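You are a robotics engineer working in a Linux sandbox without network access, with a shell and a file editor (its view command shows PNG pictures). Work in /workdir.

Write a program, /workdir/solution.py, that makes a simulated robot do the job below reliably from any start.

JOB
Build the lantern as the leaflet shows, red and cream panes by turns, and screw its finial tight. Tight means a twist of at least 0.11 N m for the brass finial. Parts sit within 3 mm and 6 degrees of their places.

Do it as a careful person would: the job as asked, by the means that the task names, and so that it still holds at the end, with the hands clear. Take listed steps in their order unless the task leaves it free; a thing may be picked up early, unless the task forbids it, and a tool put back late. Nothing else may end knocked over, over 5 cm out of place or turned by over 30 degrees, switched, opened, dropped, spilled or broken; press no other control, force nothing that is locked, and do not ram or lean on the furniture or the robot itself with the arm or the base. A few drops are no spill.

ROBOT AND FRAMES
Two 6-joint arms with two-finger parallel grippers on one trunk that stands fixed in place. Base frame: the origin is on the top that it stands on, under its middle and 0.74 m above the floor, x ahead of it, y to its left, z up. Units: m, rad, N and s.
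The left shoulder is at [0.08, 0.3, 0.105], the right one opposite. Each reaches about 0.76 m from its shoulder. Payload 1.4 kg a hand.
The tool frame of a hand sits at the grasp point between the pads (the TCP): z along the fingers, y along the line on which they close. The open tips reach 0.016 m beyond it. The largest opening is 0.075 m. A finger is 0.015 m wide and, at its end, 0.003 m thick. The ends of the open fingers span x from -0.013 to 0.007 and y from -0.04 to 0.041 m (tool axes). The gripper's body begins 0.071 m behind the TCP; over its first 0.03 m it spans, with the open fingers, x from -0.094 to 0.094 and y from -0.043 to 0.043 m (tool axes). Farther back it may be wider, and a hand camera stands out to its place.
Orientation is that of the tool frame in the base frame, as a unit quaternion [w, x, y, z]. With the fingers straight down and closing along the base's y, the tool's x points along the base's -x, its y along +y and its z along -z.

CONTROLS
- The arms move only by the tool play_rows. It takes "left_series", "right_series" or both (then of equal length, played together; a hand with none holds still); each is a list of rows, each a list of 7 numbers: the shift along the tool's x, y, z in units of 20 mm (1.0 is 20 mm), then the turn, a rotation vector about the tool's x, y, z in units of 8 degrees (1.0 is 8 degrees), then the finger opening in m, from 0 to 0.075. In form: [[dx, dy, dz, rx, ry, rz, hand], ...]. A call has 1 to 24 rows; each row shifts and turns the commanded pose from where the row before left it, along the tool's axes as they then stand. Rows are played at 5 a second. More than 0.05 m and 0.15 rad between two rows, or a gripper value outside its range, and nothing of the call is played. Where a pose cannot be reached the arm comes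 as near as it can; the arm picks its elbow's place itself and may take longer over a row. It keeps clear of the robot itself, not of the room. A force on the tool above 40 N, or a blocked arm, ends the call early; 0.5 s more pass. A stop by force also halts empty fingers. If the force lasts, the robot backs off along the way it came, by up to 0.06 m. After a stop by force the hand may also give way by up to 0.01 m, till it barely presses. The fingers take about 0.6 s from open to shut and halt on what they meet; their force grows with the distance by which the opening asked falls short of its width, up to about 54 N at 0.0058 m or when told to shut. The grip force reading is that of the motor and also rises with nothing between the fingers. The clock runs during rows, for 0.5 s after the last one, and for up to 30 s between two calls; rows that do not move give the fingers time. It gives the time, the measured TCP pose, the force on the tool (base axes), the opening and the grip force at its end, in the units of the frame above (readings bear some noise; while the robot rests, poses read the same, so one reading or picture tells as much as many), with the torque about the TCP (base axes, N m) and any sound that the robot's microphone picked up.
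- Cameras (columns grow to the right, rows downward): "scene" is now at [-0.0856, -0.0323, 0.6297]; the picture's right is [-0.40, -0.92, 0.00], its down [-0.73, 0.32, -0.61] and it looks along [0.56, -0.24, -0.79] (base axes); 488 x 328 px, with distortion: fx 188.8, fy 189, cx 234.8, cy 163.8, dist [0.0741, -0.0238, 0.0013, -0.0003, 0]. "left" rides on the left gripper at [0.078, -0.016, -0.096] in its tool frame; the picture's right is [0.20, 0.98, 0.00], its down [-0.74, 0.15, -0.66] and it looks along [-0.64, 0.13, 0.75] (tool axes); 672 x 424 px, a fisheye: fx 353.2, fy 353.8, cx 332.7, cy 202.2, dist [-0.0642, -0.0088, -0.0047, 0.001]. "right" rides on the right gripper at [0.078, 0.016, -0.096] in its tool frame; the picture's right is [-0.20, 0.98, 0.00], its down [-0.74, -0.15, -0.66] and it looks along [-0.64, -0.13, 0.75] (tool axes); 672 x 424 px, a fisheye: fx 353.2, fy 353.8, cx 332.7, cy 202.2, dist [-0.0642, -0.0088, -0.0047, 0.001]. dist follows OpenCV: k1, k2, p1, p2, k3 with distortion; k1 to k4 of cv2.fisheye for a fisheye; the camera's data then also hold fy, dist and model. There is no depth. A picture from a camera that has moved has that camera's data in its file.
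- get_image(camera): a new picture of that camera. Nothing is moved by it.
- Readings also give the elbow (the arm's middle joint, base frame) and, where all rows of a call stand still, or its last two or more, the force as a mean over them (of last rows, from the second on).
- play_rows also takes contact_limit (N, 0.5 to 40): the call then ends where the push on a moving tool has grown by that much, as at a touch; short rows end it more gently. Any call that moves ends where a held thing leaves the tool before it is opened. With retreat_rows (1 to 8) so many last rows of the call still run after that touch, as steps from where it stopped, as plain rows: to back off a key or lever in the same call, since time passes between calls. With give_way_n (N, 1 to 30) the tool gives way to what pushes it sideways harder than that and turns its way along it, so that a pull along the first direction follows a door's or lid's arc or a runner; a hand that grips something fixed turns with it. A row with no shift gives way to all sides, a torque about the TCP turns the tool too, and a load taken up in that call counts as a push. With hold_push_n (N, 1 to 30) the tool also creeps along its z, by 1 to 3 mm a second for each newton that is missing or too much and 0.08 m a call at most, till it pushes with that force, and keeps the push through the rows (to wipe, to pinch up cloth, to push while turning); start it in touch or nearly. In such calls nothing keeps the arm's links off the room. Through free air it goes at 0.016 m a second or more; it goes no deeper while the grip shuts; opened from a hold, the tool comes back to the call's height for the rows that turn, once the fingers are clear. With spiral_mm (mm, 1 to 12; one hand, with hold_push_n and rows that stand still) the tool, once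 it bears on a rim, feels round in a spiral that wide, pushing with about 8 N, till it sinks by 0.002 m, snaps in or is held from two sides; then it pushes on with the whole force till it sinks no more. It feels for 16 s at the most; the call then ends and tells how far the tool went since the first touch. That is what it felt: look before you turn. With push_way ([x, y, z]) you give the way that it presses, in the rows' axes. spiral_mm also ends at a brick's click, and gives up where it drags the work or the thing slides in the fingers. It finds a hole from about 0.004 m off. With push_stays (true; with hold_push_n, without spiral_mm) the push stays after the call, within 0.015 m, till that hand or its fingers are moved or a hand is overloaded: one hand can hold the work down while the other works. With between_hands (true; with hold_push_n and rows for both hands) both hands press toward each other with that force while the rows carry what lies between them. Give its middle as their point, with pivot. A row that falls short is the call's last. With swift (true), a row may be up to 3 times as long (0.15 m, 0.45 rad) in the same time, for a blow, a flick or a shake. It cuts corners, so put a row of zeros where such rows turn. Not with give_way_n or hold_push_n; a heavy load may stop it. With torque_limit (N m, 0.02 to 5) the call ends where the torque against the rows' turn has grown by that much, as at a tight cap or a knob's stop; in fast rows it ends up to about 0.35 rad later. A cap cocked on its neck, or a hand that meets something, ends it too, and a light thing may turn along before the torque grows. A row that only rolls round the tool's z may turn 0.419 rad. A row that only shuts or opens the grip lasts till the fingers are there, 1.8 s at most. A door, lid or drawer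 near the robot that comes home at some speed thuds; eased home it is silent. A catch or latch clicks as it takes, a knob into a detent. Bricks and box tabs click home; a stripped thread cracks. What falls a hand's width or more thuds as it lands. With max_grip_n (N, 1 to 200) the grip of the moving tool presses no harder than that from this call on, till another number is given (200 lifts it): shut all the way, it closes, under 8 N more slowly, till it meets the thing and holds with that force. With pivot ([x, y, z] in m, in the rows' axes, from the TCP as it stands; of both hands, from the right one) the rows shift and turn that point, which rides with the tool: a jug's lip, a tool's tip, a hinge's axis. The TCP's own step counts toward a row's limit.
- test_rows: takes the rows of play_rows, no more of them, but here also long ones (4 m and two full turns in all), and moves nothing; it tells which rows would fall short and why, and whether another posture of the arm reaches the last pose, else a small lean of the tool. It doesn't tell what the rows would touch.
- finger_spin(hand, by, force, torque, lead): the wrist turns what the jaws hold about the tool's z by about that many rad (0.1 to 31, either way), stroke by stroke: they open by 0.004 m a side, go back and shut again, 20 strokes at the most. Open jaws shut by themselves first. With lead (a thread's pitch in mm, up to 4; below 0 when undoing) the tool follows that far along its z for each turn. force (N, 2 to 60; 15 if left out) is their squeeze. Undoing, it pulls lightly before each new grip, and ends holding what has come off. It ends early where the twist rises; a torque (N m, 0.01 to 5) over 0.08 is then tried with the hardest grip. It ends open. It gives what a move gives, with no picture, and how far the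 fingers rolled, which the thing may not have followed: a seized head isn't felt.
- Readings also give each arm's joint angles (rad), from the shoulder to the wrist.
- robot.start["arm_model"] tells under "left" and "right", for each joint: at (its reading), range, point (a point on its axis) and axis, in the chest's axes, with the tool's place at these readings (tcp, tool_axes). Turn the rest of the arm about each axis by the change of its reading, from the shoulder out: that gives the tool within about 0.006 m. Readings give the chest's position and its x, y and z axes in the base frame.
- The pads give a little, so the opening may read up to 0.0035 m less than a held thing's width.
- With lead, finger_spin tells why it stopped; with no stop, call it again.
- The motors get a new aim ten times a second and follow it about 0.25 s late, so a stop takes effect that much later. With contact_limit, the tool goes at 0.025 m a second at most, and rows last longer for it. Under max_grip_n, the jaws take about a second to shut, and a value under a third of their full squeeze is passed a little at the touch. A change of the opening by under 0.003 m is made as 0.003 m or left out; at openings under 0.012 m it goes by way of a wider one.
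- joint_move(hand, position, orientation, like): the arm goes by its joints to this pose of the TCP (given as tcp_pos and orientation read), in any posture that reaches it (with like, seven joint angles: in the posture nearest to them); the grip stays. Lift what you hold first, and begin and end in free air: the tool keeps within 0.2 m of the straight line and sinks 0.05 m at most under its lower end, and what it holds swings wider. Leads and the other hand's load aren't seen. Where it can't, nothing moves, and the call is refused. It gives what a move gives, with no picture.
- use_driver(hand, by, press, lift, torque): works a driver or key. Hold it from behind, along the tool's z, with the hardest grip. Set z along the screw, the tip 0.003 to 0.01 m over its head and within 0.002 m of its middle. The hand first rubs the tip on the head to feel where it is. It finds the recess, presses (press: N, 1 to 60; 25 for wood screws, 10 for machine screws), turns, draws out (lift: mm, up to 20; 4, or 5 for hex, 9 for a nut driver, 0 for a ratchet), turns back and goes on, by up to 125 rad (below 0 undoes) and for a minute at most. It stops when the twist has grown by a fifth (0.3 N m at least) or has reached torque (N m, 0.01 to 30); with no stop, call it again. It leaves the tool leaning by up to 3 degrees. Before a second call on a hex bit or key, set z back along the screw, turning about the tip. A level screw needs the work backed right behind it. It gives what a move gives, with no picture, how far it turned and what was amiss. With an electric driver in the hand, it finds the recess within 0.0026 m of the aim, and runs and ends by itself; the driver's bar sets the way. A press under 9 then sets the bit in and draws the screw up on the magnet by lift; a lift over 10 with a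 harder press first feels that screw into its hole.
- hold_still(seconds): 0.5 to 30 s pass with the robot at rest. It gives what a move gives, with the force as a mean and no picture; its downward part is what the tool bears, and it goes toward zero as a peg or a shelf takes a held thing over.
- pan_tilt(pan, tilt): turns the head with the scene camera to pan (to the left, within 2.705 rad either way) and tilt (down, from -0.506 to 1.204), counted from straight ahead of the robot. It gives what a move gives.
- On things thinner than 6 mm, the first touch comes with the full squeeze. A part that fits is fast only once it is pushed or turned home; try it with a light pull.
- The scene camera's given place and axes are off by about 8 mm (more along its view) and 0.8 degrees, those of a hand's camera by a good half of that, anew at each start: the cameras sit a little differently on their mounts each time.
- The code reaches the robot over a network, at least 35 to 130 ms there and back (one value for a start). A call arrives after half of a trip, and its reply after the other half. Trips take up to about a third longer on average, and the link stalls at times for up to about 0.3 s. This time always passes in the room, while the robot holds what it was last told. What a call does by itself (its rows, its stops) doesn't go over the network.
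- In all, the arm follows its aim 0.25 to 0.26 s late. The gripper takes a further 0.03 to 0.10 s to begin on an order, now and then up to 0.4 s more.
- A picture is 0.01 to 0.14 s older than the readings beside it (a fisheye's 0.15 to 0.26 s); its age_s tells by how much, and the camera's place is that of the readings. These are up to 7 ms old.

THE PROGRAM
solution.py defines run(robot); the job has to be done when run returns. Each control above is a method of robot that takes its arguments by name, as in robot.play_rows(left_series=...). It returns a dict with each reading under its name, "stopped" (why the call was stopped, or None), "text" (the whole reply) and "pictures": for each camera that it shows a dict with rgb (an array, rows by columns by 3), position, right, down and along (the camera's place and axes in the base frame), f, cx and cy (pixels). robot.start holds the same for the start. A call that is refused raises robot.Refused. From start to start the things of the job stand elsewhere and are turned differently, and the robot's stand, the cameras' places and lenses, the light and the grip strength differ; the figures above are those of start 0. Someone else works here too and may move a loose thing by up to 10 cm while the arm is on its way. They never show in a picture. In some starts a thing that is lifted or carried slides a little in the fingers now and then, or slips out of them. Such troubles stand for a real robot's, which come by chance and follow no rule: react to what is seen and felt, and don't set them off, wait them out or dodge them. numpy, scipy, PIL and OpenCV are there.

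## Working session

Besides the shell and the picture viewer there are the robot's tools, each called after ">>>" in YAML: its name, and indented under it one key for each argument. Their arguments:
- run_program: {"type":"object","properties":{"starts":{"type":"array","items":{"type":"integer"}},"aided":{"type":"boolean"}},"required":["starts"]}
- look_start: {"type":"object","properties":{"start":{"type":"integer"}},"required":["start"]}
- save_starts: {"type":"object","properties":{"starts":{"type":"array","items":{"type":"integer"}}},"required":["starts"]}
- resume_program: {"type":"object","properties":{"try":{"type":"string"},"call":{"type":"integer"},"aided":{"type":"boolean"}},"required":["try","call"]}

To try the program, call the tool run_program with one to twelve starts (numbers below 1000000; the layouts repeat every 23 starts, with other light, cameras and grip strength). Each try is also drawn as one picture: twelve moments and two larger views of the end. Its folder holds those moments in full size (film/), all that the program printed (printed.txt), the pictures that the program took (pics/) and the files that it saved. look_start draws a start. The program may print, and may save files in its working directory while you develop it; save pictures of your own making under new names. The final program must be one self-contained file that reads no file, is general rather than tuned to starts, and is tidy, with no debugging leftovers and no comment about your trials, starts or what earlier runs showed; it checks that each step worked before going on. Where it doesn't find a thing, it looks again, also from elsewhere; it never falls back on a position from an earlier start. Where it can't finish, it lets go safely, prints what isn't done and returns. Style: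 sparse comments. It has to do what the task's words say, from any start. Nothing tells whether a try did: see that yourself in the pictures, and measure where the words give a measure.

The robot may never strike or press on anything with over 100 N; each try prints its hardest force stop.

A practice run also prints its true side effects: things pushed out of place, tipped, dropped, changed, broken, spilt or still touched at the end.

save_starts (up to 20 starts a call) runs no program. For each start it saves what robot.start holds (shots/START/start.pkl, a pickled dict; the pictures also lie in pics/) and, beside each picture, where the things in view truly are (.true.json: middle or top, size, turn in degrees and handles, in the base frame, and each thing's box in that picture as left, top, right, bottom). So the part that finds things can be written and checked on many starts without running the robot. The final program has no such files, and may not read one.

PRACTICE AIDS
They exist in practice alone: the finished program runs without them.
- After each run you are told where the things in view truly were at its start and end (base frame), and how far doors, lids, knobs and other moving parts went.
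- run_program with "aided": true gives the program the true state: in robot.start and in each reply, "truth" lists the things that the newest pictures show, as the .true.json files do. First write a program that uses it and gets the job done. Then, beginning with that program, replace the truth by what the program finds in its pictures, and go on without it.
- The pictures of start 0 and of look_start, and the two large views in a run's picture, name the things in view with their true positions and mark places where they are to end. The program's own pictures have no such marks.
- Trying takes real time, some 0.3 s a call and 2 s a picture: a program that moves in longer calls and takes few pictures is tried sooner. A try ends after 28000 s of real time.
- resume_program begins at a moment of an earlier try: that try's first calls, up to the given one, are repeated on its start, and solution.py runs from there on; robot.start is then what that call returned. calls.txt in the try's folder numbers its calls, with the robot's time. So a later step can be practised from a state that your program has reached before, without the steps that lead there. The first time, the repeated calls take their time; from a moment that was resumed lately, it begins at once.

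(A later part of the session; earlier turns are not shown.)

```bash
cd /workdir && cat src/d_arm.py src/e_find.py
```

```text
# ---------------------------------------------------------------- the arm

class Trouble(Exception):
    """A step did not come off."""


CAMERA = {"right": pose((0.0783, 0.0162, -0.0965), rot([-0.5155, -0.632, 1.6894])),
          "left": pose((0.0783, -0.0162, -0.0965), rot([-0.5994, -0.4882, 1.3036]))}

# What differs from the readings, with its usual value and its spread.
OFFSETS, MOUNT, STAND, BACKLASH, SAG = slice(0, 6), slice(6, 12), slice(12, 15), slice(15, 21), slice(21, 25)
USUAL = np.r_[np.zeros(15), np.array([0.12, 0.05, 0.02, 0.05, 0.07, 0.12, 1.3, -1.4, 4.7, 3.8]) * DEG]
SPREAD = np.r_[0.05 * DEG, [2.5 * DEG] * 5, [5 * MM] * 3, [0.7 * DEG] * 3, 2 * MM, [1.2 * DEG] * 2,
               [0.06 * DEG] * 6, [0.8 * DEG] * 4]
STIFFNESS = np.array([80.0, 80.0, 80.0, 10.0, 10.0, 10.0])
SHAKE = np.r_[[0.6 * MM] * 3, [0.14 * DEG] * 3]
OPEN = 0.075


def jacobian(side, q, point=None):
    t, points, axes = chain(side, q)
    return np.vstack([np.cross(axes, (t[:3, 3] if point is None else point) - points).T, axes.T])


def leeway(q):
    """How far motor angles stay within their ranges; a stretched elbow leaves the wrist less pitch."""
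    bend = max(q[2] - 14 * DEG, 0.1)
    return min((q - JOINT_RANGE[:, 0]).min(), (JOINT_RANGE[:, 1] - q).min(), JOINT_RANGE[3, 1] - 0.028 / bend - q[3])


class Arm:
    """One arm, with the difference between its motors' readings and its true pose."""

    def __init__(self, robot, side):
        self.robot, self.side = robot, side
        self.errors, self.origin, self.doubt = USUAL.copy(), np.eye(4), 0.04
        self.slack = np.zeros(6)
        self.q = None
        self.read(robot.start)
        self.aim = None
        self.opening, self.load = OPEN, 0.0

    def read(self, reply):
        get = lambda name: np.array(reply[f"{self.side}_{name}"], float)
        self.pass_through(get("joint angles")[[0, 1, 3, 4, 5, 6]])
        self.reply = reply
        self.force, self.torque = get("contact_force"), get("torque")
        self.width = float(get("gripper_width"))

    def pass_through(self, q):
        if self.q is not None:
            self.slack = np.clip(self.slack - (q - self.q) / (0.15 * DEG), -1, 1)
        self.q = q

    def links(self, q, slack=0.0, errors=None, levers=None):
        errors = self.errors if errors is None else errors
        levers = jacobian(self.side, q)[2] if levers is None else levers
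        return q + errors[OFFSETS] + errors[BACKLASH] * slack - np.r_[0, errors[SAG], 0] * levers

    def stand(self, errors=None):
        z, roll, pitch = (self.errors if errors is None else errors)[STAND]
        return self.origin @ pose(Z * z, rot([roll, pitch, 0.0]))

    def tool_at(self, q, slack=0.0, errors=None, levers=None):
        return self.stand(errors) @ forward(self.side, self.links(q, slack, errors, levers))

    def mount(self, errors=None):
        return nudged(CAMERA[self.side], (self.errors if errors is None else errors)[MOUNT])

    @property
    def tool(self):
        return self.tool_at(self.q, self.slack)

    def motors(self, tool):
        """Motor angles for a true tool pose, and how far they stay within their ranges."""
        links, room = inverse(self.side, inv(self.stand()) @ tool)
        q = 2 * links - self.links(links)
        return q, min(room + 0.1, leeway(q))

    def bulk(self):
        """Boxes around the arm's links and its hand."""
        t, p, _ = chain(self.side, self.links(self.q))
        t, p, spread = self.stand() @ t, apply(self.stand(), p), self.width / 2 + 0.027
        boxes = [((-0.094, -0.045, -0.2), (0.102, 0.045, -0.06), t), ((-0.094, -spread, -0.06), (0.007, spread, -0.03), t),
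                 ((-0.05, 0.011 - spread, -0.03), (0.007, spread - 0.011, 0.016), t)]
        boxes += [((-0.04, -0.04, -0.04), (0.04, 0.04, length(b - a) + 0.04), pose(a, rot(swing(Z, b - a))))
                  for a, b in zip(p[1:], p[2:5])]
        return [box_solid(np.subtract(low, self.doubt), np.add(high, self.doubt), t) for low, high, t in boxes]

    def picture(self, margin=4):
        pic = Picture(self.robot.get_image(camera=self.side)["pictures"][self.side])
        pic.q, pic.slack, pic.width = self.q, self.slack, self.width
        self.place(pic, margin)
        return pic

    def place(self, pic, margin=4):
        pic.tool = self.tool_at(pic.q, pic.slack)
        pic.pose = pic.tool @ self.mount()
        blind_out_hand(pic, pic.tool, pic.width, margin)

    def friction(self, q):
        """How far each command lies from its joint at ease, and how far beyond that it must go to move it."""
        levers = jacobian(self.side, q)[2]
        return (levers * (np.array([0, 0.5, 0.9, 0, 3.7, 0]) * DEG + self.load / STIFFNESS),
                np.maximum([0.36, 0.35, 0.95, 0.8, 0.66, 0.8], np.abs(levers) * [0, 3.7, 0, 7.5, 0, 0]) * DEG)

    def sync(self):
        """Makes the commanded pose known again."""
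        q = np.clip(self.q + self.friction(self.q)[0], JOINT_RANGE[:, 0] + 0.01, JOINT_RANGE[:, 1] - 0.01)
        t = forward(self.side, q)
        x, y, z, w = Rotation.from_matrix(t[:3, :3]).as_quat()
        self.read(self.robot.joint_move(hand=self.side, position=t[:3, 3].tolist(), orientation=[w, x, y, z],
                                        like=np.insert(q, 2, 0.0).tolist()))
        self.aim = q

    def play(self, aims, pace=1.0, rest=3, **options):
        """Leads the command through motor angles, in rows as long as the pace allows."""
        if self.aim is None:
            self.sync()
        rows, q, last = [], self.aim, forward(self.side, self.aim)
        for aim in aims:
            aim = np.clip(aim, JOINT_RANGE[:, 0] + 0.002, JOINT_RANGE[:, 1] - 0.002)
            marks = [forward(self.side, q + (aim - q) * k / 4) for k in range(5)]
            steps = np.array([gap(a, b) for a, b in zip(marks, marks[1:])]) * 4
            count = int(np.ceil(max(np.linalg.norm(steps[:, :3], axis=1).max() / 0.04,
                                    np.linalg.norm(steps[:, 3:], axis=1).max() / 0.135, 1e-6) / pace))
            for k in range(count):
                t = forward(self.side, q + (aim - q) * (k + 1) / count)
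                d = gap(last, t)
                rows.append([*(d[:3] / 0.02), *(d[3:] / (8 * DEG)), self.opening])
                last = t
            q = aim
        rows += [[0.0] * 6 + [self.opening]] * rest
        self.aim = q
        for k in range(0, len(rows), 24):
            series = {f"{self.side}_series": [[float(v) for v in row] for row in rows[k:k + 24]]}
            self.read(self.robot.play_rows(**series, **options))
            if self.reply["stopped"] or "out of reach" in self.reply["text"]:
                self.aim = None
                return False
        return True

    def lead(self, path):
        """Commands that make the sticky joints follow motor angles."""
        aims, last, side = [], self.q, np.zeros(6)
        for q in path:
            moves = np.abs(q - last) > 0.08 * DEG
            side = np.where(moves, np.sign(q - last), side)
            last = np.where(moves, q, last)
            ease, band = self.friction(q)
            aims.append(q + ease + side * band)
        return aims

    def follow(self, path, pace=1.0, **options):
        if self.aim is None:
            self.sync()
        aims = self.lead(path)
        for q in path[:-1]:
            self.pass_through(q)
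        return self.play(aims, pace, **options)

    def slide(self, tool, step=0.01, **options):
        """Goes to a tool pose in a straight line."""
        return self.follow([self.motors(t)[0] for t in between(self.tool, tool, step)], **options)

    def inch(self, step):
        """Urges some joints on by a little, and leaves the others at ease."""
        if self.aim is None:
            self.sync()
        ease, band = self.friction(self.q)
        way = np.sign(step)
        lag = np.maximum((self.aim - self.q - ease) * way, 0.72 * band)
        return self.play([self.q + ease + way * (lag + 0.05 * DEG) + 0.7 * step], rest=0)

    def settle(self, tool, near=0.25 * DEG, tries=8):
        """Brings each joint near its angle for a tool pose."""
        goal = inverse(self.side, inv(self.stand()) @ tool)[0]
        for _ in range(tries):
            miss = goal - self.links(self.q, self.slack)
            miss[np.abs(miss) < near * np.array([0.6, 1.4, 1.6, 1, 1, 1])] = 0
            if not miss.any() or not self.inch(miss):
                return

    def arc(self, place):
        """The way that the shoulder alone moves a place, for each metre of height."""
        way = jacobian(self.side, self.q, place)[:3, 1]
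        return way / min(way[2], -0.08) * [1, 1, 0] + Z

    def steer(self, tip, goal, near, tries=14):
        """Brings a point of the tool near a goal: across the fingers, along them, and in height."""
        across = unit(self.tool[:3, 1] * [1, 1, 0])
        axes = np.array([across, np.cross(Z, across)])
        axes = np.vstack([axes - np.outer(axes @ self.arc(goal), Z), Z]) / np.asarray(near)[:, None]
        joints, last = [0, 1, 3], 0.0
        for _ in range(tries):
            place = apply(self.tool, tip)
            miss = axes @ (goal - place)
            if max(length(miss[:2]), abs(miss[2])) < 1:
                return True
            levers = axes @ jacobian(self.side, self.q, place)[:3]
            if last * np.linalg.solve(levers[:, joints], miss)[2] < 0:
                joints[2] = 5 - joints[2]
            wanted = np.linalg.solve(levers[:, joints], miss)
            step = np.zeros(6)
            step[joints] = wanted * (np.linalg.norm(levers[:, joints] * wanted, axis=0) > 0.55)
            last = step[joints[2]] or last
            if not self.inch(step):
                break
        return False

    def lower(self, tip, height):
        """Lets a point of the tool down lightly by the shoulder alone; false where something bears it first."""
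        stalls = 0
        while apply(self.tool, tip)[2] > height:
            before = apply(self.tool, tip)[2]
            ease, band = self.friction(self.q)
            ease[1] += 1.45 * band[1] + (0.15 + 0.15 * stalls) * DEG
            moved = self.play([self.q + ease], rest=0) and before - apply(self.tool, tip)[2] > 0.0004
            stalls = 0 if moved else stalls + 1
            if stalls == 2:
                return False
        return True

    def relax(self):
        self.play([self.q + self.friction(self.q)[0]], rest=0)

    def grip(self, opening, **options):
        self.opening = opening
        self.play([], **options)
        return self.width


def between(a, b, step):
    d = gap(a, b)
    count = int(np.ceil(max(length(d[:3]), 0.15 * length(d[3:]), 1e-6) / step))
    return [nudged(a, d * (k + 1) / count) for k in range(count)]


def calibrate(arm, sightings, fingers):
    """Fits the arm's errors to lists of (picture, fit), one for each thing that lies flat on the table."""
    sights = [(k, p, jacobian(arm.side, p.q)[2], inv(p.pose) @ same_turn(f.pose, seen[0][1].pose),
               np.linalg.inv(np.linalg.cholesky(np.linalg.inv(f.info / 4 + np.eye(6)) + np.diag(SHAKE ** 2))))
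              for k, seen in enumerate(sightings) for p, f in seen]
    count = len(USUAL)

    def misses(x):
        errors, places = x[:count], [flat(*v) for v in x[count:].reshape(-1, 3)]
        mount = arm.mount(errors)
        rows = [weight @ gap(inv(arm.tool_at(p.q, p.slack, errors, levers) @ mount) @ places[k], seen)
                for k, p, levers, seen, weight in sights]
        rows = [r / (1 + r @ r / 16) ** 0.25 for r in rows]
        rows += [gap(mount, seen) / np.r_[[1.0 * MM] * 3, [0.6 * DEG] * 3] for seen in fingers]
        return np.concatenate(rows + [(errors - USUAL) / SPREAD])

    places = [np.r_[seen[0][1].pose[:2, 3], heading(seen[0][1].pose[:3, 0])] for seen in sightings]
    x = least_squares(misses, np.concatenate([arm.errors] + places), ftol=1e-3,
                      x_scale=np.r_[SPREAD, np.full(3 * len(places), 0.02)]).x
    arm.errors, arm.doubt = x[:count], 0.0
    return [flat(*v) for v in x[count:].reshape(-1, 3)]


# ---------------------------------------------------------------- finding the parts

def spot_base(pic):
    """Finds the base by the wood inside its ring, in a picture whose pose may be degrees off."""
    eye, best = pic.pose[:3, 3], None
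    _, _, stats, centres = cv2.connectedComponentsWithStats(
        ((pic.tint("wood") > 0.9) & (pic.blind == 0)).astype(np.uint8), connectivity=4)
    for centre, (_, _, w, h, area) in zip(centres[1:], stats[1:]):
        p = pic.on_level(centre, RING_TOP)
        size = max(w, h) / pic.f[0] * length(p - eye)
        if not 0.027 < size < 0.052 or area < 0.65 * w * h or min(w, h) < 12:
            continue
        poses = [flat(0, 0, yaw) @ pose(-Z * RING_TOP) for yaw in np.arange(0, 60, 3) * DEG]
        poses = [shifted(t, eye + (p - eye) * k) for k in np.arange(0.85, 1.16, 0.025) for t in poses]
        scores = np.concatenate([sweep(pic, BASE, poses[k::20], 3.0) for k in range(20)])
        k = int(scores.argmax())
        guess = poses[k % 13 * 20 + k // 13]
        f = fit(pic, BASE, guess, [0.012] * 3 + [0.06] * 3, (8, 6, 5, 4, 3, 3, 2, 2, 1.5))
        if f.seen > 150 and f.match > 0.6 and (best is None or f.match > best.match):
            best = f
    return best


def same_turn(t, like, period=60 * DEG):
    """The pose of a symmetric part, numbered the way that is nearest to another."""
    d = heading((inv(like) @ t)[:3, 0])
    return t @ flat(0, 0, wrap(d, period) - d)


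def camera_on_hand(pics):
    """The camera's pose in the tool's axes, as the fingers in pictures of the open hand show it."""
    views = []
    for pic in pics:
        view = copy.copy(pic)
        view.pose, view.blind = inv(pic.tool) @ pic.pose, np.zeros_like(pic.blind)
        views.append(view)
    model = make_fingers(pics[0].width)
    steps = np.arange(-15, 15.1, 1.5) * MM
    poses = [pose(views[0].pose[:3, :3] @ (a, b, c)) for a in steps for b in steps for c in (-0.01, 0, 0.01)]
    start = poses[int(sum(sweep(v, model, poses, 3.0, around=np.eye(4)) for v in views).argmax())]
    f = fit(views, model, np.eye(4), [0.006] * 3 + [0.012] * 3, (8, 6, 5, 4, 3, 2, 2), start=start)
    return [inv(f.pose) @ views[0].pose] if f.match > 0.4 else []


class TableMap:
    """What pictures say about the materials at each place over the table."""
    STEP, LOW, SIZE = 0.003, np.array([-0.08, -0.8]), (260, 370)

    def __init__(self, pics):
        self.pics, self.levels = pics, {}
        self.grid = np.stack(np.meshgrid(*map(np.arange, self.SIZE), indexing="ij"), -1) * self.STEP + self.LOW

    def level(self, tint, z):
        if (tint, z) not in self.levels:
            points = np.dstack([self.grid, np.full(self.SIZE, z)]).astype(np.float32)
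            total, weight = np.zeros(self.SIZE), np.full(self.SIZE, 0.5)
            for pic in self.pics:
                uv = pic.project(points)
                w = pic.usable(uv) / (((points - pic.pose[:3, 3]) ** 2).sum(-1) + 0.02)
                total += w * pic.sample(uv, pic.tint(tint))
                weight += w
            self.levels[tint, z] = (total / weight).astype(np.float32)
        return self.levels[tint, z]

    def mean(self, image, offsets):
        """At each place, the image's mean over points that lie so far from it."""
        cells = np.rint(np.asarray(offsets)[:, :2] / self.STEP).astype(int)
        reach = np.abs(cells).max()
        kernel = np.zeros((2 * reach + 1,) * 2, np.float32)
        np.add.at(kernel, tuple((cells + reach).T), 1 / len(cells))
        return cv2.filter2D(image, -1, kernel, borderType=cv2.BORDER_CONSTANT)

    def spot(self, tint, z, inner, outer):
        image = self.level(tint, z)
        return self.mean(image, hoops(0, inner)) - self.mean(image, hoops(outer, outer + 0.012))

    def peaks(self, score, count, spacing, taken=(), least=0.1):
        score = np.where(np.linalg.norm(self.grid - shoulder("right")[:2], axis=-1) < 0.55, score, -1)
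        for place, radius in taken:
            score[np.linalg.norm(self.grid - place[:2], axis=-1) < radius] = -1
        for _ in range(count):
            cell = np.unravel_index(score.argmax(), score.shape)
            if score[cell] < least:
                return
            yield self.grid[cell], cell
            score[np.linalg.norm(self.grid - self.grid[cell], axis=-1) < spacing] = -1

    def pattern(self, layers, count):
        """The best flat poses for (image, points, weight) layers that are the same after a half turn."""
        yaws = np.arange(-90, 90, 3) * DEG
        scores = np.array([sum(w * self.mean(image, points @ rot(Z * yaw)[:2, :2].T) for image, points, w in layers)
                           for yaw in yaws])
        return [flat(*p, yaws[scores[(slice(None),) + cell].argmax()])
                for p, cell in self.peaks(scores.max(0), count, 0.02)]


def hoops(inner, outer):
    return np.array([r * bearing(a)[:2] for r in np.linspace(inner, outer, 5)
                     for a in np.linspace(0, 2 * np.pi, 1 + int(r / 0.0006), endpoint=False)])


def clearest(pics, model, t, others, count):
    merit = [len(outline(p, model, t, others)) / (0.15 + length(p.pose[:3, 3] - t[:3, 3])) for p in pics]
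    return [pics[k] for k in np.argsort(merit)[::-1][:count] if merit[k] > 0]


def confirm(pics, model, guesses, spread, others=(), least=40, views=3, reach=2):
    """Fits a model in the clearest pictures, each from the best of some guesses; the best fit comes first."""
    found, steps = [], np.arange(-reach, reach + 1) * 0.0027
    shifts = np.array([pose((x, y, 0)) for x in steps for y in steps])
    for pic in clearest(pics, model, guesses[0], others, views):
        scores = [sweep(pic, model, shifts @ t, 2.5, others) for t in guesses]
        k, n = np.unravel_index(np.argmax(scores), np.shape(scores))
        f = fit(pic, model, shifts[n] @ guesses[k], spread, (5, 4, 3, 3, 2, 2, 1.5), others)
        if f.seen >= least:
            found.append((pic, f))
    return sorted(found, key=lambda s: -s[1].match * min(1.0, s[1].seen / (2.0 * least)))


def best_of(candidates, enough, least, views=2):
    """The first candidate that surely fits, or else the one that fits best."""
    best, most = None, least
    for found in candidates:
        merit = np.mean([f.match for _, f in found[:views]] + [least] * (len(found) < views))
        if found and merit > most:
            best, most = found[0][1].pose, merit
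        if most > enough:
            break
    return best


ON_TABLE = np.r_[8 * MM, 8 * MM, 2 * MM, 0.5 * DEG, 0.5 * DEG, 5 * DEG]
ON_ITS_SIDE = np.r_[2 * MM, 8 * MM, 8 * MM, 12 * DEG, 1.5 * DEG, 1 * DEG]


def find_hexagon(table, model, others, taken):
    score = table.spot("wood", 0.02, 0.072, 0.105)
    return best_of((confirm(table.pics, model, [flat(*p, yaw * DEG) for yaw in range(0, 60, 4)], ON_TABLE, others, 100)
                    for p, _ in table.peaks(score, 6, 0.015, taken, 0.3)), 0.72, 0.55)


def find_candle(table, others, taken):
    score = table.spot("white", CANDLE_TOP, 0.017, 0.026) + table.spot("brass", 0.054, 0.004, 0.01)
    return best_of((confirm(table.pics, CANDLE, [flat(*p)], ON_TABLE, others, 35, reach=3)
                    for p, _ in table.peaks(score, 8, 0.02, taken)), 0.75, 0.55)


def lying(place, yaw, radius, middle):
    """The pose of a round part on its side; its x points down."""
    return flat(*place[:2], yaw, radius) @ pose(r=rot(Y * 90 * DEG)) @ pose(-Z * middle)


def find_finial(table, others, taken):
    def poses(p):
        yield [lying(p, yaw * DEG, FINIAL_R, 0.014) for yaw in range(0, 360, 15)], ON_ITS_SIDE
        yield [flat(*p)], ON_TABLE

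    score = table.spot("brass", 0.013, 0.009, 0.027)
    return best_of((confirm(table.pics, FINIAL, guesses, spread, others, 22, reach=5)
                    for p, _ in table.peaks(score, 10, 0.025, taken) for guesses, spread in poses(p)), 0.8, 0.62)


def find_post_rack(table):
    wood = sum(table.level("wood", z) for z in (0.06, 0.09, 0.12)) / 3
    layers = [(wood, np.vstack([t[:2, 3] + hoops(inner, outer) for t in POST_PLACES]), weight)
              for inner, outer, weight in ((0, 0.004, 1), (0.014, 0.022, -1))]
    return best_of((confirm(table.pics, POST_RACK, [t], ON_TABLE, (), 100) for t in table.pattern(layers, 4)), 0.6, 0.4)


def find_pane_rack(table):
    def bars(dx, ys):
        return np.array([t[:2, 3] + (x, y) for t in PANE_PLACES for x in dx for y in ys])

    across = np.linspace(-0.024, 0.024, 17)
    wood, top = sum(table.level("wood", z) for z in (0.06, 0.09, 0.12)) / 3, table.level("wood", 0.132)
    layers = [(wood, bars([0], [-0.024, 0.024]), 1), (top, bars([0], across), 1),
              (top, bars([-0.02, 0.02], across), -1), (wood, bars([0], [-0.038, 0.038]), -1)]
    guesses = [t @ pose(X * dx) for t in table.pattern(layers, 1) for dx in (0, -0.045, 0.045)]
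    return best_of((confirm(table.pics, PANE_RACK, [t], ON_TABLE, (), 100, 5) for t in guesses), 1.0, 0.3, 5)


def redness(pics, t, others):
    """How much of a pane's silk looks red."""
    shares = []
    for pic in pics:
        eye = apply(inv(t), pic.pose[:3, 3])
        points = apply(t, [[np.sign(eye[0]) * PANE[0] / 2, y, z] for y in (-0.012, 0, 0.012)
                           for z in np.linspace(0.03, 0.12, 10)])
        uv = pic.project(points)
        ok = pic.usable(uv) & ~hidden(points, pic.pose[:3, 3], others, 0.004)
        if abs(eye[0]) > 0.2 * length(eye - 0.1 * Z):
            shares += list(pic.sample(uv, pic.tint("red"))[ok])
    return float(np.mean(shares)) if len(shares) > 5 else np.nan
```

```bash
cd /workdir && cat src/f_plan.py src/g_work.py src/h_hand.py
```

```text
# ---------------------------------------------------------------- keeping clear

@functools.lru_cache(64)
def hand_balls(opening):
    """Balls (x, y, z, radius) that outline the hand, in the tool's axes."""
    rows = []
    for s in (-1, 1):
        c = finger_corners(opening, s)
        for i in range(len(c)):
            count = 2 + int((FINGER_BACK - FINGER[i, 1]) / 0.014)
            rows += [strung(c[i, 0], c[i, 2], count), strung(c[i, 1], c[i, 3], count)]
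            if i:
                rows += [strung(c[i - 1, k], c[i, k], n)[1:-1] for k, n in enumerate((3, 3, 6, 3))]
    rows += [strung((-0.084, y, -0.074), (0.002, y, -0.074), 5, 0.012) for y in np.linspace(-0.04, 0.04, 5)]
    rows += [strung((-0.01, 0, -0.1), (0.07, 0.016, -0.1), 5, 0.007), [[0.083, 0.016, -0.1, 0.019]],
             strung((-0.044, 0, -0.11), (-0.044, 0, -0.17), 3, 0.038)]
    return np.vstack(rows)


def beside(balls, a, b):
    """The least distance of balls from a line between two points."""
    t = np.clip((balls[:, :3] - a) @ (b - a) / length(b - a) ** 2, 0, 1)
    return float((np.linalg.norm(balls[:, :3] - a - np.outer(t, b - a), axis=1) - balls[:, 3]).min())


class Room:
    """Convex solids on the table, and what the hand carries."""

    def __init__(self, arm, solids, load=None, opening=None):
        solids = [np.array([[0, 0, 1.0, 0]])] + list(solids)
        self.arm, self.stand, self.planes = arm, arm.stand(), np.vstack(solids).astype(np.float32)
        self.firsts = np.cumsum([0] + [len(s) for s in solids[:-1]])
        self.balls = hand_balls(round(arm.opening if opening is None else opening, 3)) * [1, SIGN[arm.side], 1, 1]
        if load is not None:
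            self.balls = np.vstack([self.balls, load])

    def gaps(self, balls, table=True):
        d = self.planes[:, :3] @ balls[:, :3].T.astype(np.float32) - self.planes[:, 3:]
        return np.maximum.reduceat(d, self.firsts)[0 if table else 1:].min(0) - balls[:, 3]

    def clearance(self, q):
        t, p, _ = chain(self.arm.side, self.arm.links(q))
        hand = moved_balls(self.balls, self.stand @ t)
        p = apply(self.stand, p)
        limbs = [strung(p[1], p[2], 8, 0.034)[2:], strung(p[2], p[3], 8, 0.036), strung(p[3], p[4], 3, 0.04)]
        own = min(beside(hand, p[1], p[2]), beside(hand, p[0] * [1, 1, 0], p[0] + 0.02 * Z)) - 0.046
        return min(float(self.gaps(np.vstack([hand] + limbs)).min()), own)

    def route(self, start, goal, margin=0.018):
        """Motor angles that lead from start to goal, or None."""
        ends = [(q, min(self.clearance(q), margin) - 0.002) for q in (start, goal)]

        def free(a, b):
            t, span = 0.0, apart(a, b)
            while t < 1:
                q = a + (b - a) * t
                spare = self.clearance(q) - min([margin] + [c + 0.12 * apart(q, e) for e, c in ends])
                if spare < 0:
                    return False
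                t += max(spare, 0.008) / (span + 1e-9)
            return True

        if free(start, goal):
            return [goal]
        rng = np.random.default_rng(0)
        trees = [[(start, None)], [(goal, None)]]
        for n in range(1200):
            q = self.sample(rng, start, goal, n)
            if q is None:
                continue
            joined = []
            for tree in trees:
                near = sorted(tree, key=lambda node: apart(node[0], q))[:3]
                parent = next((node for node in near if free(node[0], q)), None)
                if parent is not None:
                    tree.append((q, parent))
                    joined.append(tree[-1])
            if len(joined) == 2:
                return shortened(lineage(joined[0])[::-1] + lineage(joined[1])[1:], free)[1:]
        return None

    def sample(self, rng, start, goal, n):
        t = self.arm.tool_at(start + (goal - start) * np.clip(rng.uniform(-0.4, 1.4), 0, 1))
        wide = min(1.0, 0.3 + n / 100)
        p = t[:3, 3] + wide * np.r_[rng.normal(0, 0.07, 2), rng.uniform(-0.02, 0.2)]
        t = pose(p, rot(bearing(bearing_from(self.arm.side, p) - 90 * DEG) * rng.uniform(-5, 45) * DEG * wide)
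                 @ rot(Z * rng.normal(0, 0.6 * wide)) @ t[:3, :3])
        q, room = self.arm.motors(t)
        return q if room > 0.02 and self.clearance(q) > 0.004 else None


def apart(a, b):
    """At most how far any point of the hand moves between two sets of motor angles."""
    return length((a - b) * [0.5, 0.5, 0.5, 0.4, 0.35, 0.15])


def lineage(node):
    return [node[0]] + (lineage(node[1]) if node[1] is not None else [])


def shortened(path, free):
    for _ in range(2):
        path = [q for a, b in zip(path, path[1:]) for q in (a, (a + b) / 2)] + path[-1:]
        out, i = [path[0]], 0
        while i < len(path) - 1:
            i = next((k for k in range(len(path) - 1, i + 1, -1) if free(path[i], path[k])), i + 1)
            out.append(path[i])
        path = out
    return path


def views_of(arm, point, distances):
    """Tool poses from which the camera sees a point in the open part of its picture."""
    around = bearing_from(arm.side, point)
    ray = arm.mount()[:3, :3] @ unit([0, -0.22, 1])
    for yaw, tilt, out, distance in itertools.product(range(-100, 101, 20), (-20, -5, 10, 25), (0, 10, 20), distances):
        r = rot(bearing(around - 90 * DEG) * out * DEG) @ hand_axes(around + yaw * DEG, tilt * DEG)
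        yield pose(point - r @ (arm.mount()[:3, 3] + ray * distance), r)


# ---------------------------------------------------------------- the workplace

class Part:
    """A loose part with its pose, or one that sits on a host."""

    def __init__(self, name, model, t=None):
        self.name, self.model = name, model
        self.leave(t)

    def leave(self, t, host=None):
        self.place, self.host = t, host

    @property
    def pose(self):
        return self.place if self.host is None else self.host.pose @ self.place

    def solids(self):
        return [moved_solid(s, self.pose) for s in self.model.solids]


def level(t):
    return flat(t[0, 3], t[1, 3], heading(t[:3, 0]))


def reaching(side, radius, around, z, yaw=0, tilt=0, out=0):
    """A tool pose by its radius and bearing from the shoulder; angles in degrees."""
    p = shoulder(side) * [1, 1, 0] + bearing(around * DEG) * radius + z * Z
    return pose(p, rot(bearing((around - 90) * DEG) * out * DEG) @ hand_axes((around + yaw) * DEG, tilt * DEG))


SURVEY = ([(0.15, a, 0.195, 0, 14) for a in (-50, -15, 20, 55)]
          + [(0.25, a, 0.205, -80, 0, 15) for a in (55, 20, -15)] + [(0.25, a, 0.205, 80, 0, 15) for a in (-15, -50, -85)]
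          + [(0.36, a, 0.205, 80, 0, 20) for a in (-50, -20, 15)])
ROUGH = np.r_[[6 * MM] * 3, [1.2 * DEG] * 3]
WIDE = (8, 6, 5, 4, 3, 2, 2, 1.5)


class Workplace:
    """Knows where everything is, and moves the right hand among it."""

    def __init__(self, robot):
        self.arm, self.other = Arm(robot, "right"), Arm(robot, "left")
        self.parts, self.fixed = [], []
        self.base = self.held = self.in_hand = None

    def solids(self, *without):
        return self.fixed + self.other.bulk() + [s for p in self.parts if p.place is not None and p not in without
                                                 and self.held not in (p, p.host or p) for s in p.solids()]

    def change_hands(self):
        self.arm, self.other = self.other, self.arm

    def covers(self, pic, *without):
        """The solids that may hide something in a picture."""
        carried = self.held is not None and self.held not in without
        return self.solids(*without) + ([moved_solid(s, pic.tool @ self.in_hand) for s in self.held.model.solids]
                                        if carried else [])

    def room(self, *without, opening=None):
        load = None if self.held is None else moved_balls(self.held.model.balls, self.in_hand)
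        return Room(self.arm, self.solids(*without), load, opening)

    def travel(self, tool):
        goal, spare = self.arm.motors(tool)
        room = self.room()
        path = spare > -0.005 and (room.route(self.arm.q, goal, 0.018 + self.arm.doubt) or room.route(self.arm.q, goal, 0.009))
        if not path:
            raise Trouble("no free way for the hand")
        if not self.arm.follow([q for q in path for _ in range(2)][:-1]):
            raise Trouble("the hand was stopped on its way")

    def open_to(self, opening):
        """Sets the empty fingers, once nothing stands in their way."""
        rooms = [self.room(opening=o) for o in np.linspace(self.arm.opening, opening, 4)]
        for _ in range(5):
            if min(room.clearance(self.arm.q) for room in rooms) < min(0.005, rooms[0].clearance(self.arm.q)) - MM:
                self.arm.slide(eased(self.arm, shifted(self.arm.tool, Z * 0.015)), rest=0)
        self.arm.opening = opening

    def viewpoints(self, point, count, distances=(0.16, 0.2), without=()):
        """Free tool poses that show a point from different sides."""
        room, others, options, chosen = self.room(), self.solids(*without), [], []
        for t in views_of(self.arm, point, distances):
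            q, spare = self.arm.motors(t)
            eye = (t @ self.arm.mount())[:3, 3]
            if spare > 0.03 and room.clearance(q) > 0.02 and not hidden(point[None], eye, others, 0.004)[0]:
                options.append((t, q, unit(eye - point)))
        while options and len(chosen) < count:
            best = max(options, key=lambda o: min([length(o[2] - c[2]) for c in chosen] + [9])
                       - 0.1 * apart(o[1], self.arm.q))
            chosen.append(best)
            options = [o for o in options if length(o[2] - best[2]) > 0.15]
        return [t for t, _, _ in sorted(chosen, key=lambda c: c[1][5])]

    def pictures_of(self, point, count, distances=(0.16, 0.2), without=()):
        pics = []
        for t in self.viewpoints(point, count, distances, without):
            self.travel(t)
            pics.append(self.arm.picture())
        return pics

    def rise(self):
        """Takes both hands up from where they start, and the left one aside."""
        for arm in (self.other, self.arm):
            p = arm.tool[:3, 3]
            around = bearing_from(arm.side, p) / DEG
            arm.slide(reaching(arm.side, radius_from(arm.side, p) - 0.02, around, 0.165, 0, 8), rest=0)
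            aside = 40 if arm.side == "left" else around
            arm.follow([arm.motors(reaching(arm.side, 0.24, aside, 0.225, 0, 19))[0]], rest=0)

    def sightings(self, pics, part, others=()):
        fits = [(p, fit(p, part.model, part.pose, ROUGH, WIDE, others)) for p in pics]
        return [(p, f) for p, f in fits if f.seen > 120 and f.match > 0.6]

    def survey(self):
        arm, pics = self.arm, []
        for view in SURVEY:
            arm.follow([arm.motors(reaching("right", *view))[0]])
            pics.append(arm.picture(18))
        fingers = camera_on_hand(pics[:6])
        if fingers:
            arm.errors[MOUNT] = gap(CAMERA["right"], fingers[0])

        def adjust(parts, sightings):
            for part, t in zip(parts, calibrate(arm, sightings, fingers)):
                part.leave(t)
            for p in pics:
                arm.place(p)

        for pic in pics:
            arm.place(pic, 8)
        seen = [(p, f) for p in pics for f in [spot_base(p)] if f]
        self.base = Part("base", BASE, None)
        adjust([self.base], [seen])
        adjust([self.base], [self.sightings(pics, self.base)])
        self.parts = [self.base]
        table = TableMap(pics)
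        self.list_racks(table)
        self.roof = Part("roof", ROOF, find_hexagon(table, ROOF, self.solids(), [(self.base.pose[:3, 3], 0.14)]))
        self.candle = Part("candle", CANDLE, find_candle(table, self.solids(), []))
        self.finial = Part("finial", FINIAL, find_finial(table, self.solids(), [(self.base.pose[:3, 3], 0.09)]))
        self.parts += [self.roof, self.candle, self.finial]
        pics += self.pictures_of(apply(self.base.pose, 0.025 * Z), 5, (0.19,), [self.base])
        for _ in range(2):
            adjust([self.base, self.roof], [self.sightings(pics, p, self.solids(p)) for p in (self.base, self.roof)])
        self.fixed, self.parts = [], [self.base, self.roof, self.candle, self.finial]
        self.list_racks(TableMap(pics))
        self.pics = pics

    def list_racks(self, table):
        posts, panes = level(find_post_rack(table)), level(find_pane_rack(table))
        self.posts = [Part("post", POST, posts @ t) for t in POST_PLACES]
        self.panes = [Part("pane", RED, panes @ t) for t in PANE_PLACES]
        self.parts += self.posts + self.panes
        reds = [redness(table.pics, p.pose, self.solids(p)) for p in self.panes]
        for k in np.argsort(reds)[:3]:
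            self.panes[k].model = CREAM
        far = max(p.pose[0, 3] for p in self.panes)
        self.fixed = [moved_solid(POST_RACK.solids[-1], posts), moved_solid(PANE_RACK.solids[-1], panes),
                      box_solid((0, -1, -0.1), (0.3, 1, 0.5), pose((far + 0.062, 0, 0), rot(Y * 15 * DEG))),
                      box_solid((0.12, posts[1, 3] + 0.1, 0), (1, 1, 0.07)),
                      box_solid((-0.075, -0.045, 0), (0.015, 0.045, 0.7))]


# ---------------------------------------------------------------- picking and placing

def spin(a):
    return flat(0, 0, a * DEG)


def hold(height, tilt, back=0.0, yaw=0.0):
    """A tool pose in a part's axes; angles in degrees."""
    return spin(yaw) @ pose((-back, 0, height), hand_axes(0, tilt * DEG))


class Grasp:
    """How a sort of part is gripped and seated.

    holds are (cost, tool pose) choices, spins the turns that leave the part the same, depth how far it
    goes into its seat, and play how far off it may land there, across the fingers and along them.
    """

    def __init__(self, holds, spins, width, opening, force, depth, play, spread, weight=0.0):
        self.holds, self.spins = holds, [spin(a) for a in spins]
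        self.width, self.opening, self.force = width, opening, force
        self.depth, self.play, self.spread, self.weight = depth, np.array(play), spread, weight


ROUND = range(0, 360, 15)
GRASPS = {
    "base": Grasp([(abs(t - 4) / 20, hold(0.0378, t)) for t in (-4, 4, 12)], ROUND,
                  0.0462, 0.062, 40, 0.012, (0, 0), ON_TABLE, 5.0),
    "candle": Grasp([(abs(t - 8) / 20, hold(0.04, t)) for t in (-8, 0, 8, 16, 24)], ROUND,
                    0.038, 0.06, 20, 0.009, (1.2 * MM, 1.2 * MM), ON_TABLE),
    "post": Grasp([(abs(t - 10) / 20, hold(0.133, t)) for t in (2, 6, 10, 14, 18, 22, 26)], ROUND,
                  0.0126, 0.032, 45, 0.012, (1.6 * MM, 1.6 * MM), np.r_[3 * MM, 3 * MM, MM, DEG, DEG, DEG]),
    "pane": Grasp([(abs(t - 10) / 20 + 30 * (0.122 - h), hold(h, t, 0.004, 90))
                   for t in (0, 5, 10, 15, 20, 25) for h in (0.122, 0.116)], (0, 180),
                  0.005, 0.026, 50, 0.012, (0.6 * MM, 1.1 * MM), np.r_[3 * MM, 3 * MM, MM, 0.3 * DEG, 2 * DEG, 1.5 * DEG]),
    "roof": Grasp([(abs(t - 20) / 20, hold(0.056, t, 0, yaw)) for t in (14, 20, 26, 32) for yaw in (0, 15, 30, 45)],
                  range(0, 360, 60), 0.0296, 0.05, 50, 0.012, (1.5 * MM, 1.5 * MM), ON_TABLE, 2.0),
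    "finial": Grasp([(abs(t - 52) / 20, hold(0.017, t, 0.008)) for t in (34, 40, 46, 52, 58, 64)], ROUND,
                    0.0248, 0.048, 30, 0.0035, (0.9 * MM, 0.9 * MM), ON_ITS_SIDE),
}


def squeezed(in_hand, by_faces):
    """A part's pose in the tool's axes, once the pads have centred it."""
    x, _, z = in_hand[:3, :3].T
    t = turned(in_hand, swing(x, Y * np.sign(x[1])) if by_faces else swing(z, z * [1, 0, 1]), np.zeros(3))
    return shifted(t, -Y * t[1, 3])


def between_pads(in_hand, wobble):
    """The covariance of a held part's pose; it slides and turns mostly in the pads' plane."""
    root = spread_at(np.eye(4), [1.5 * MM, 0.6 * MM, 1.5 * MM, wobble, DEG, wobble], in_hand)
    return root @ root.T


class Search:
    """Where a seat may lie from where it was seen, given the taps that missed it."""
    STEP = 0.2 * MM

    def __init__(self, play):
        steps = np.arange(-30, 31) * self.STEP
        self.grid, self.play = np.stack(np.meshgrid(steps, steps, indexing="ij"), -1), play
        far = ((self.grid / [0.7 * MM, 1.2 * MM]) ** 2).sum(-1)
        self.odds = np.exp(-far / 2) + 0.05 * np.exp(-far / 12)

    def hits(self, at):
        return 0.85 * np.exp(-0.7 * (((self.grid - at) / self.play) ** 2).sum(-1) ** 2)

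    def missed(self, at):
        self.odds *= 1 - self.hits(at)

    def best(self):
        merit = cv2.filter2D(self.odds, -1, self.hits(0.0), borderType=cv2.BORDER_CONSTANT)
        return self.grid[np.unravel_index(merit.argmax(), merit.shape)]


def eased(arm, tool):
    """The tool pose, leaned as little as the joints need to get there."""
    axis = bearing(bearing_from(arm.side, tool[:3, 3]) - 90 * DEG)
    leaned = [turned(tool, axis * a * DEG, tool[:3, 3]) for a in (0, 2, -2, 4, -4, 6, -6, 8, 10, 12, 14, 16)]
    return next((t for t in leaned if arm.motors(t)[1] > 0.02), tool)


def way_out(arm, tool):
    return [eased(arm, shifted(tool, Z * h)) for h in (0.012, 0.024, 0.036)]


def strain(room, tools):
    """How near tool poses come to the arm's limits and to other things; infinite where they fail."""
    solved = [room.arm.motors(t) for t in tools]
    spare = min(s for _, s in solved)
    if spare < 0.005:
        return np.inf
    clear = min(room.clearance(q) for q, _ in solved)
    if clear < 0.0015:
        return np.inf
    q = solved[0][0]
    return (max(0.0, 0.05 / spare - 0.5) + max(0.0, 0.008 / clear - 0.7) + 0.1 * abs(q[5])
            + 2 * max(0.0, 62 * DEG - q[2]))


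def easiest(options, strain_of):
    """Of (cost, option) pairs, the least sum of cost and strain, and its option."""
    best = (np.inf, None)
    for cost, option in sorted(options, key=lambda o: o[0]):
        if cost >= best[0]:
            break
        best = min(best, (cost + strain_of(option), option), key=lambda b: b[0])
    return best


def effort(room, shut, tool, depth):
    """The strain of coming to a part with open fingers, and of lifting it out of its fit with shut ones."""
    near = strain(room, [tool, shifted(tool, Z * (depth + 0.005))])
    return near if np.isinf(near) else near + 0.5 * (strain(room, way_out(room.arm, tool)) + strain(shut, [tool]))
```

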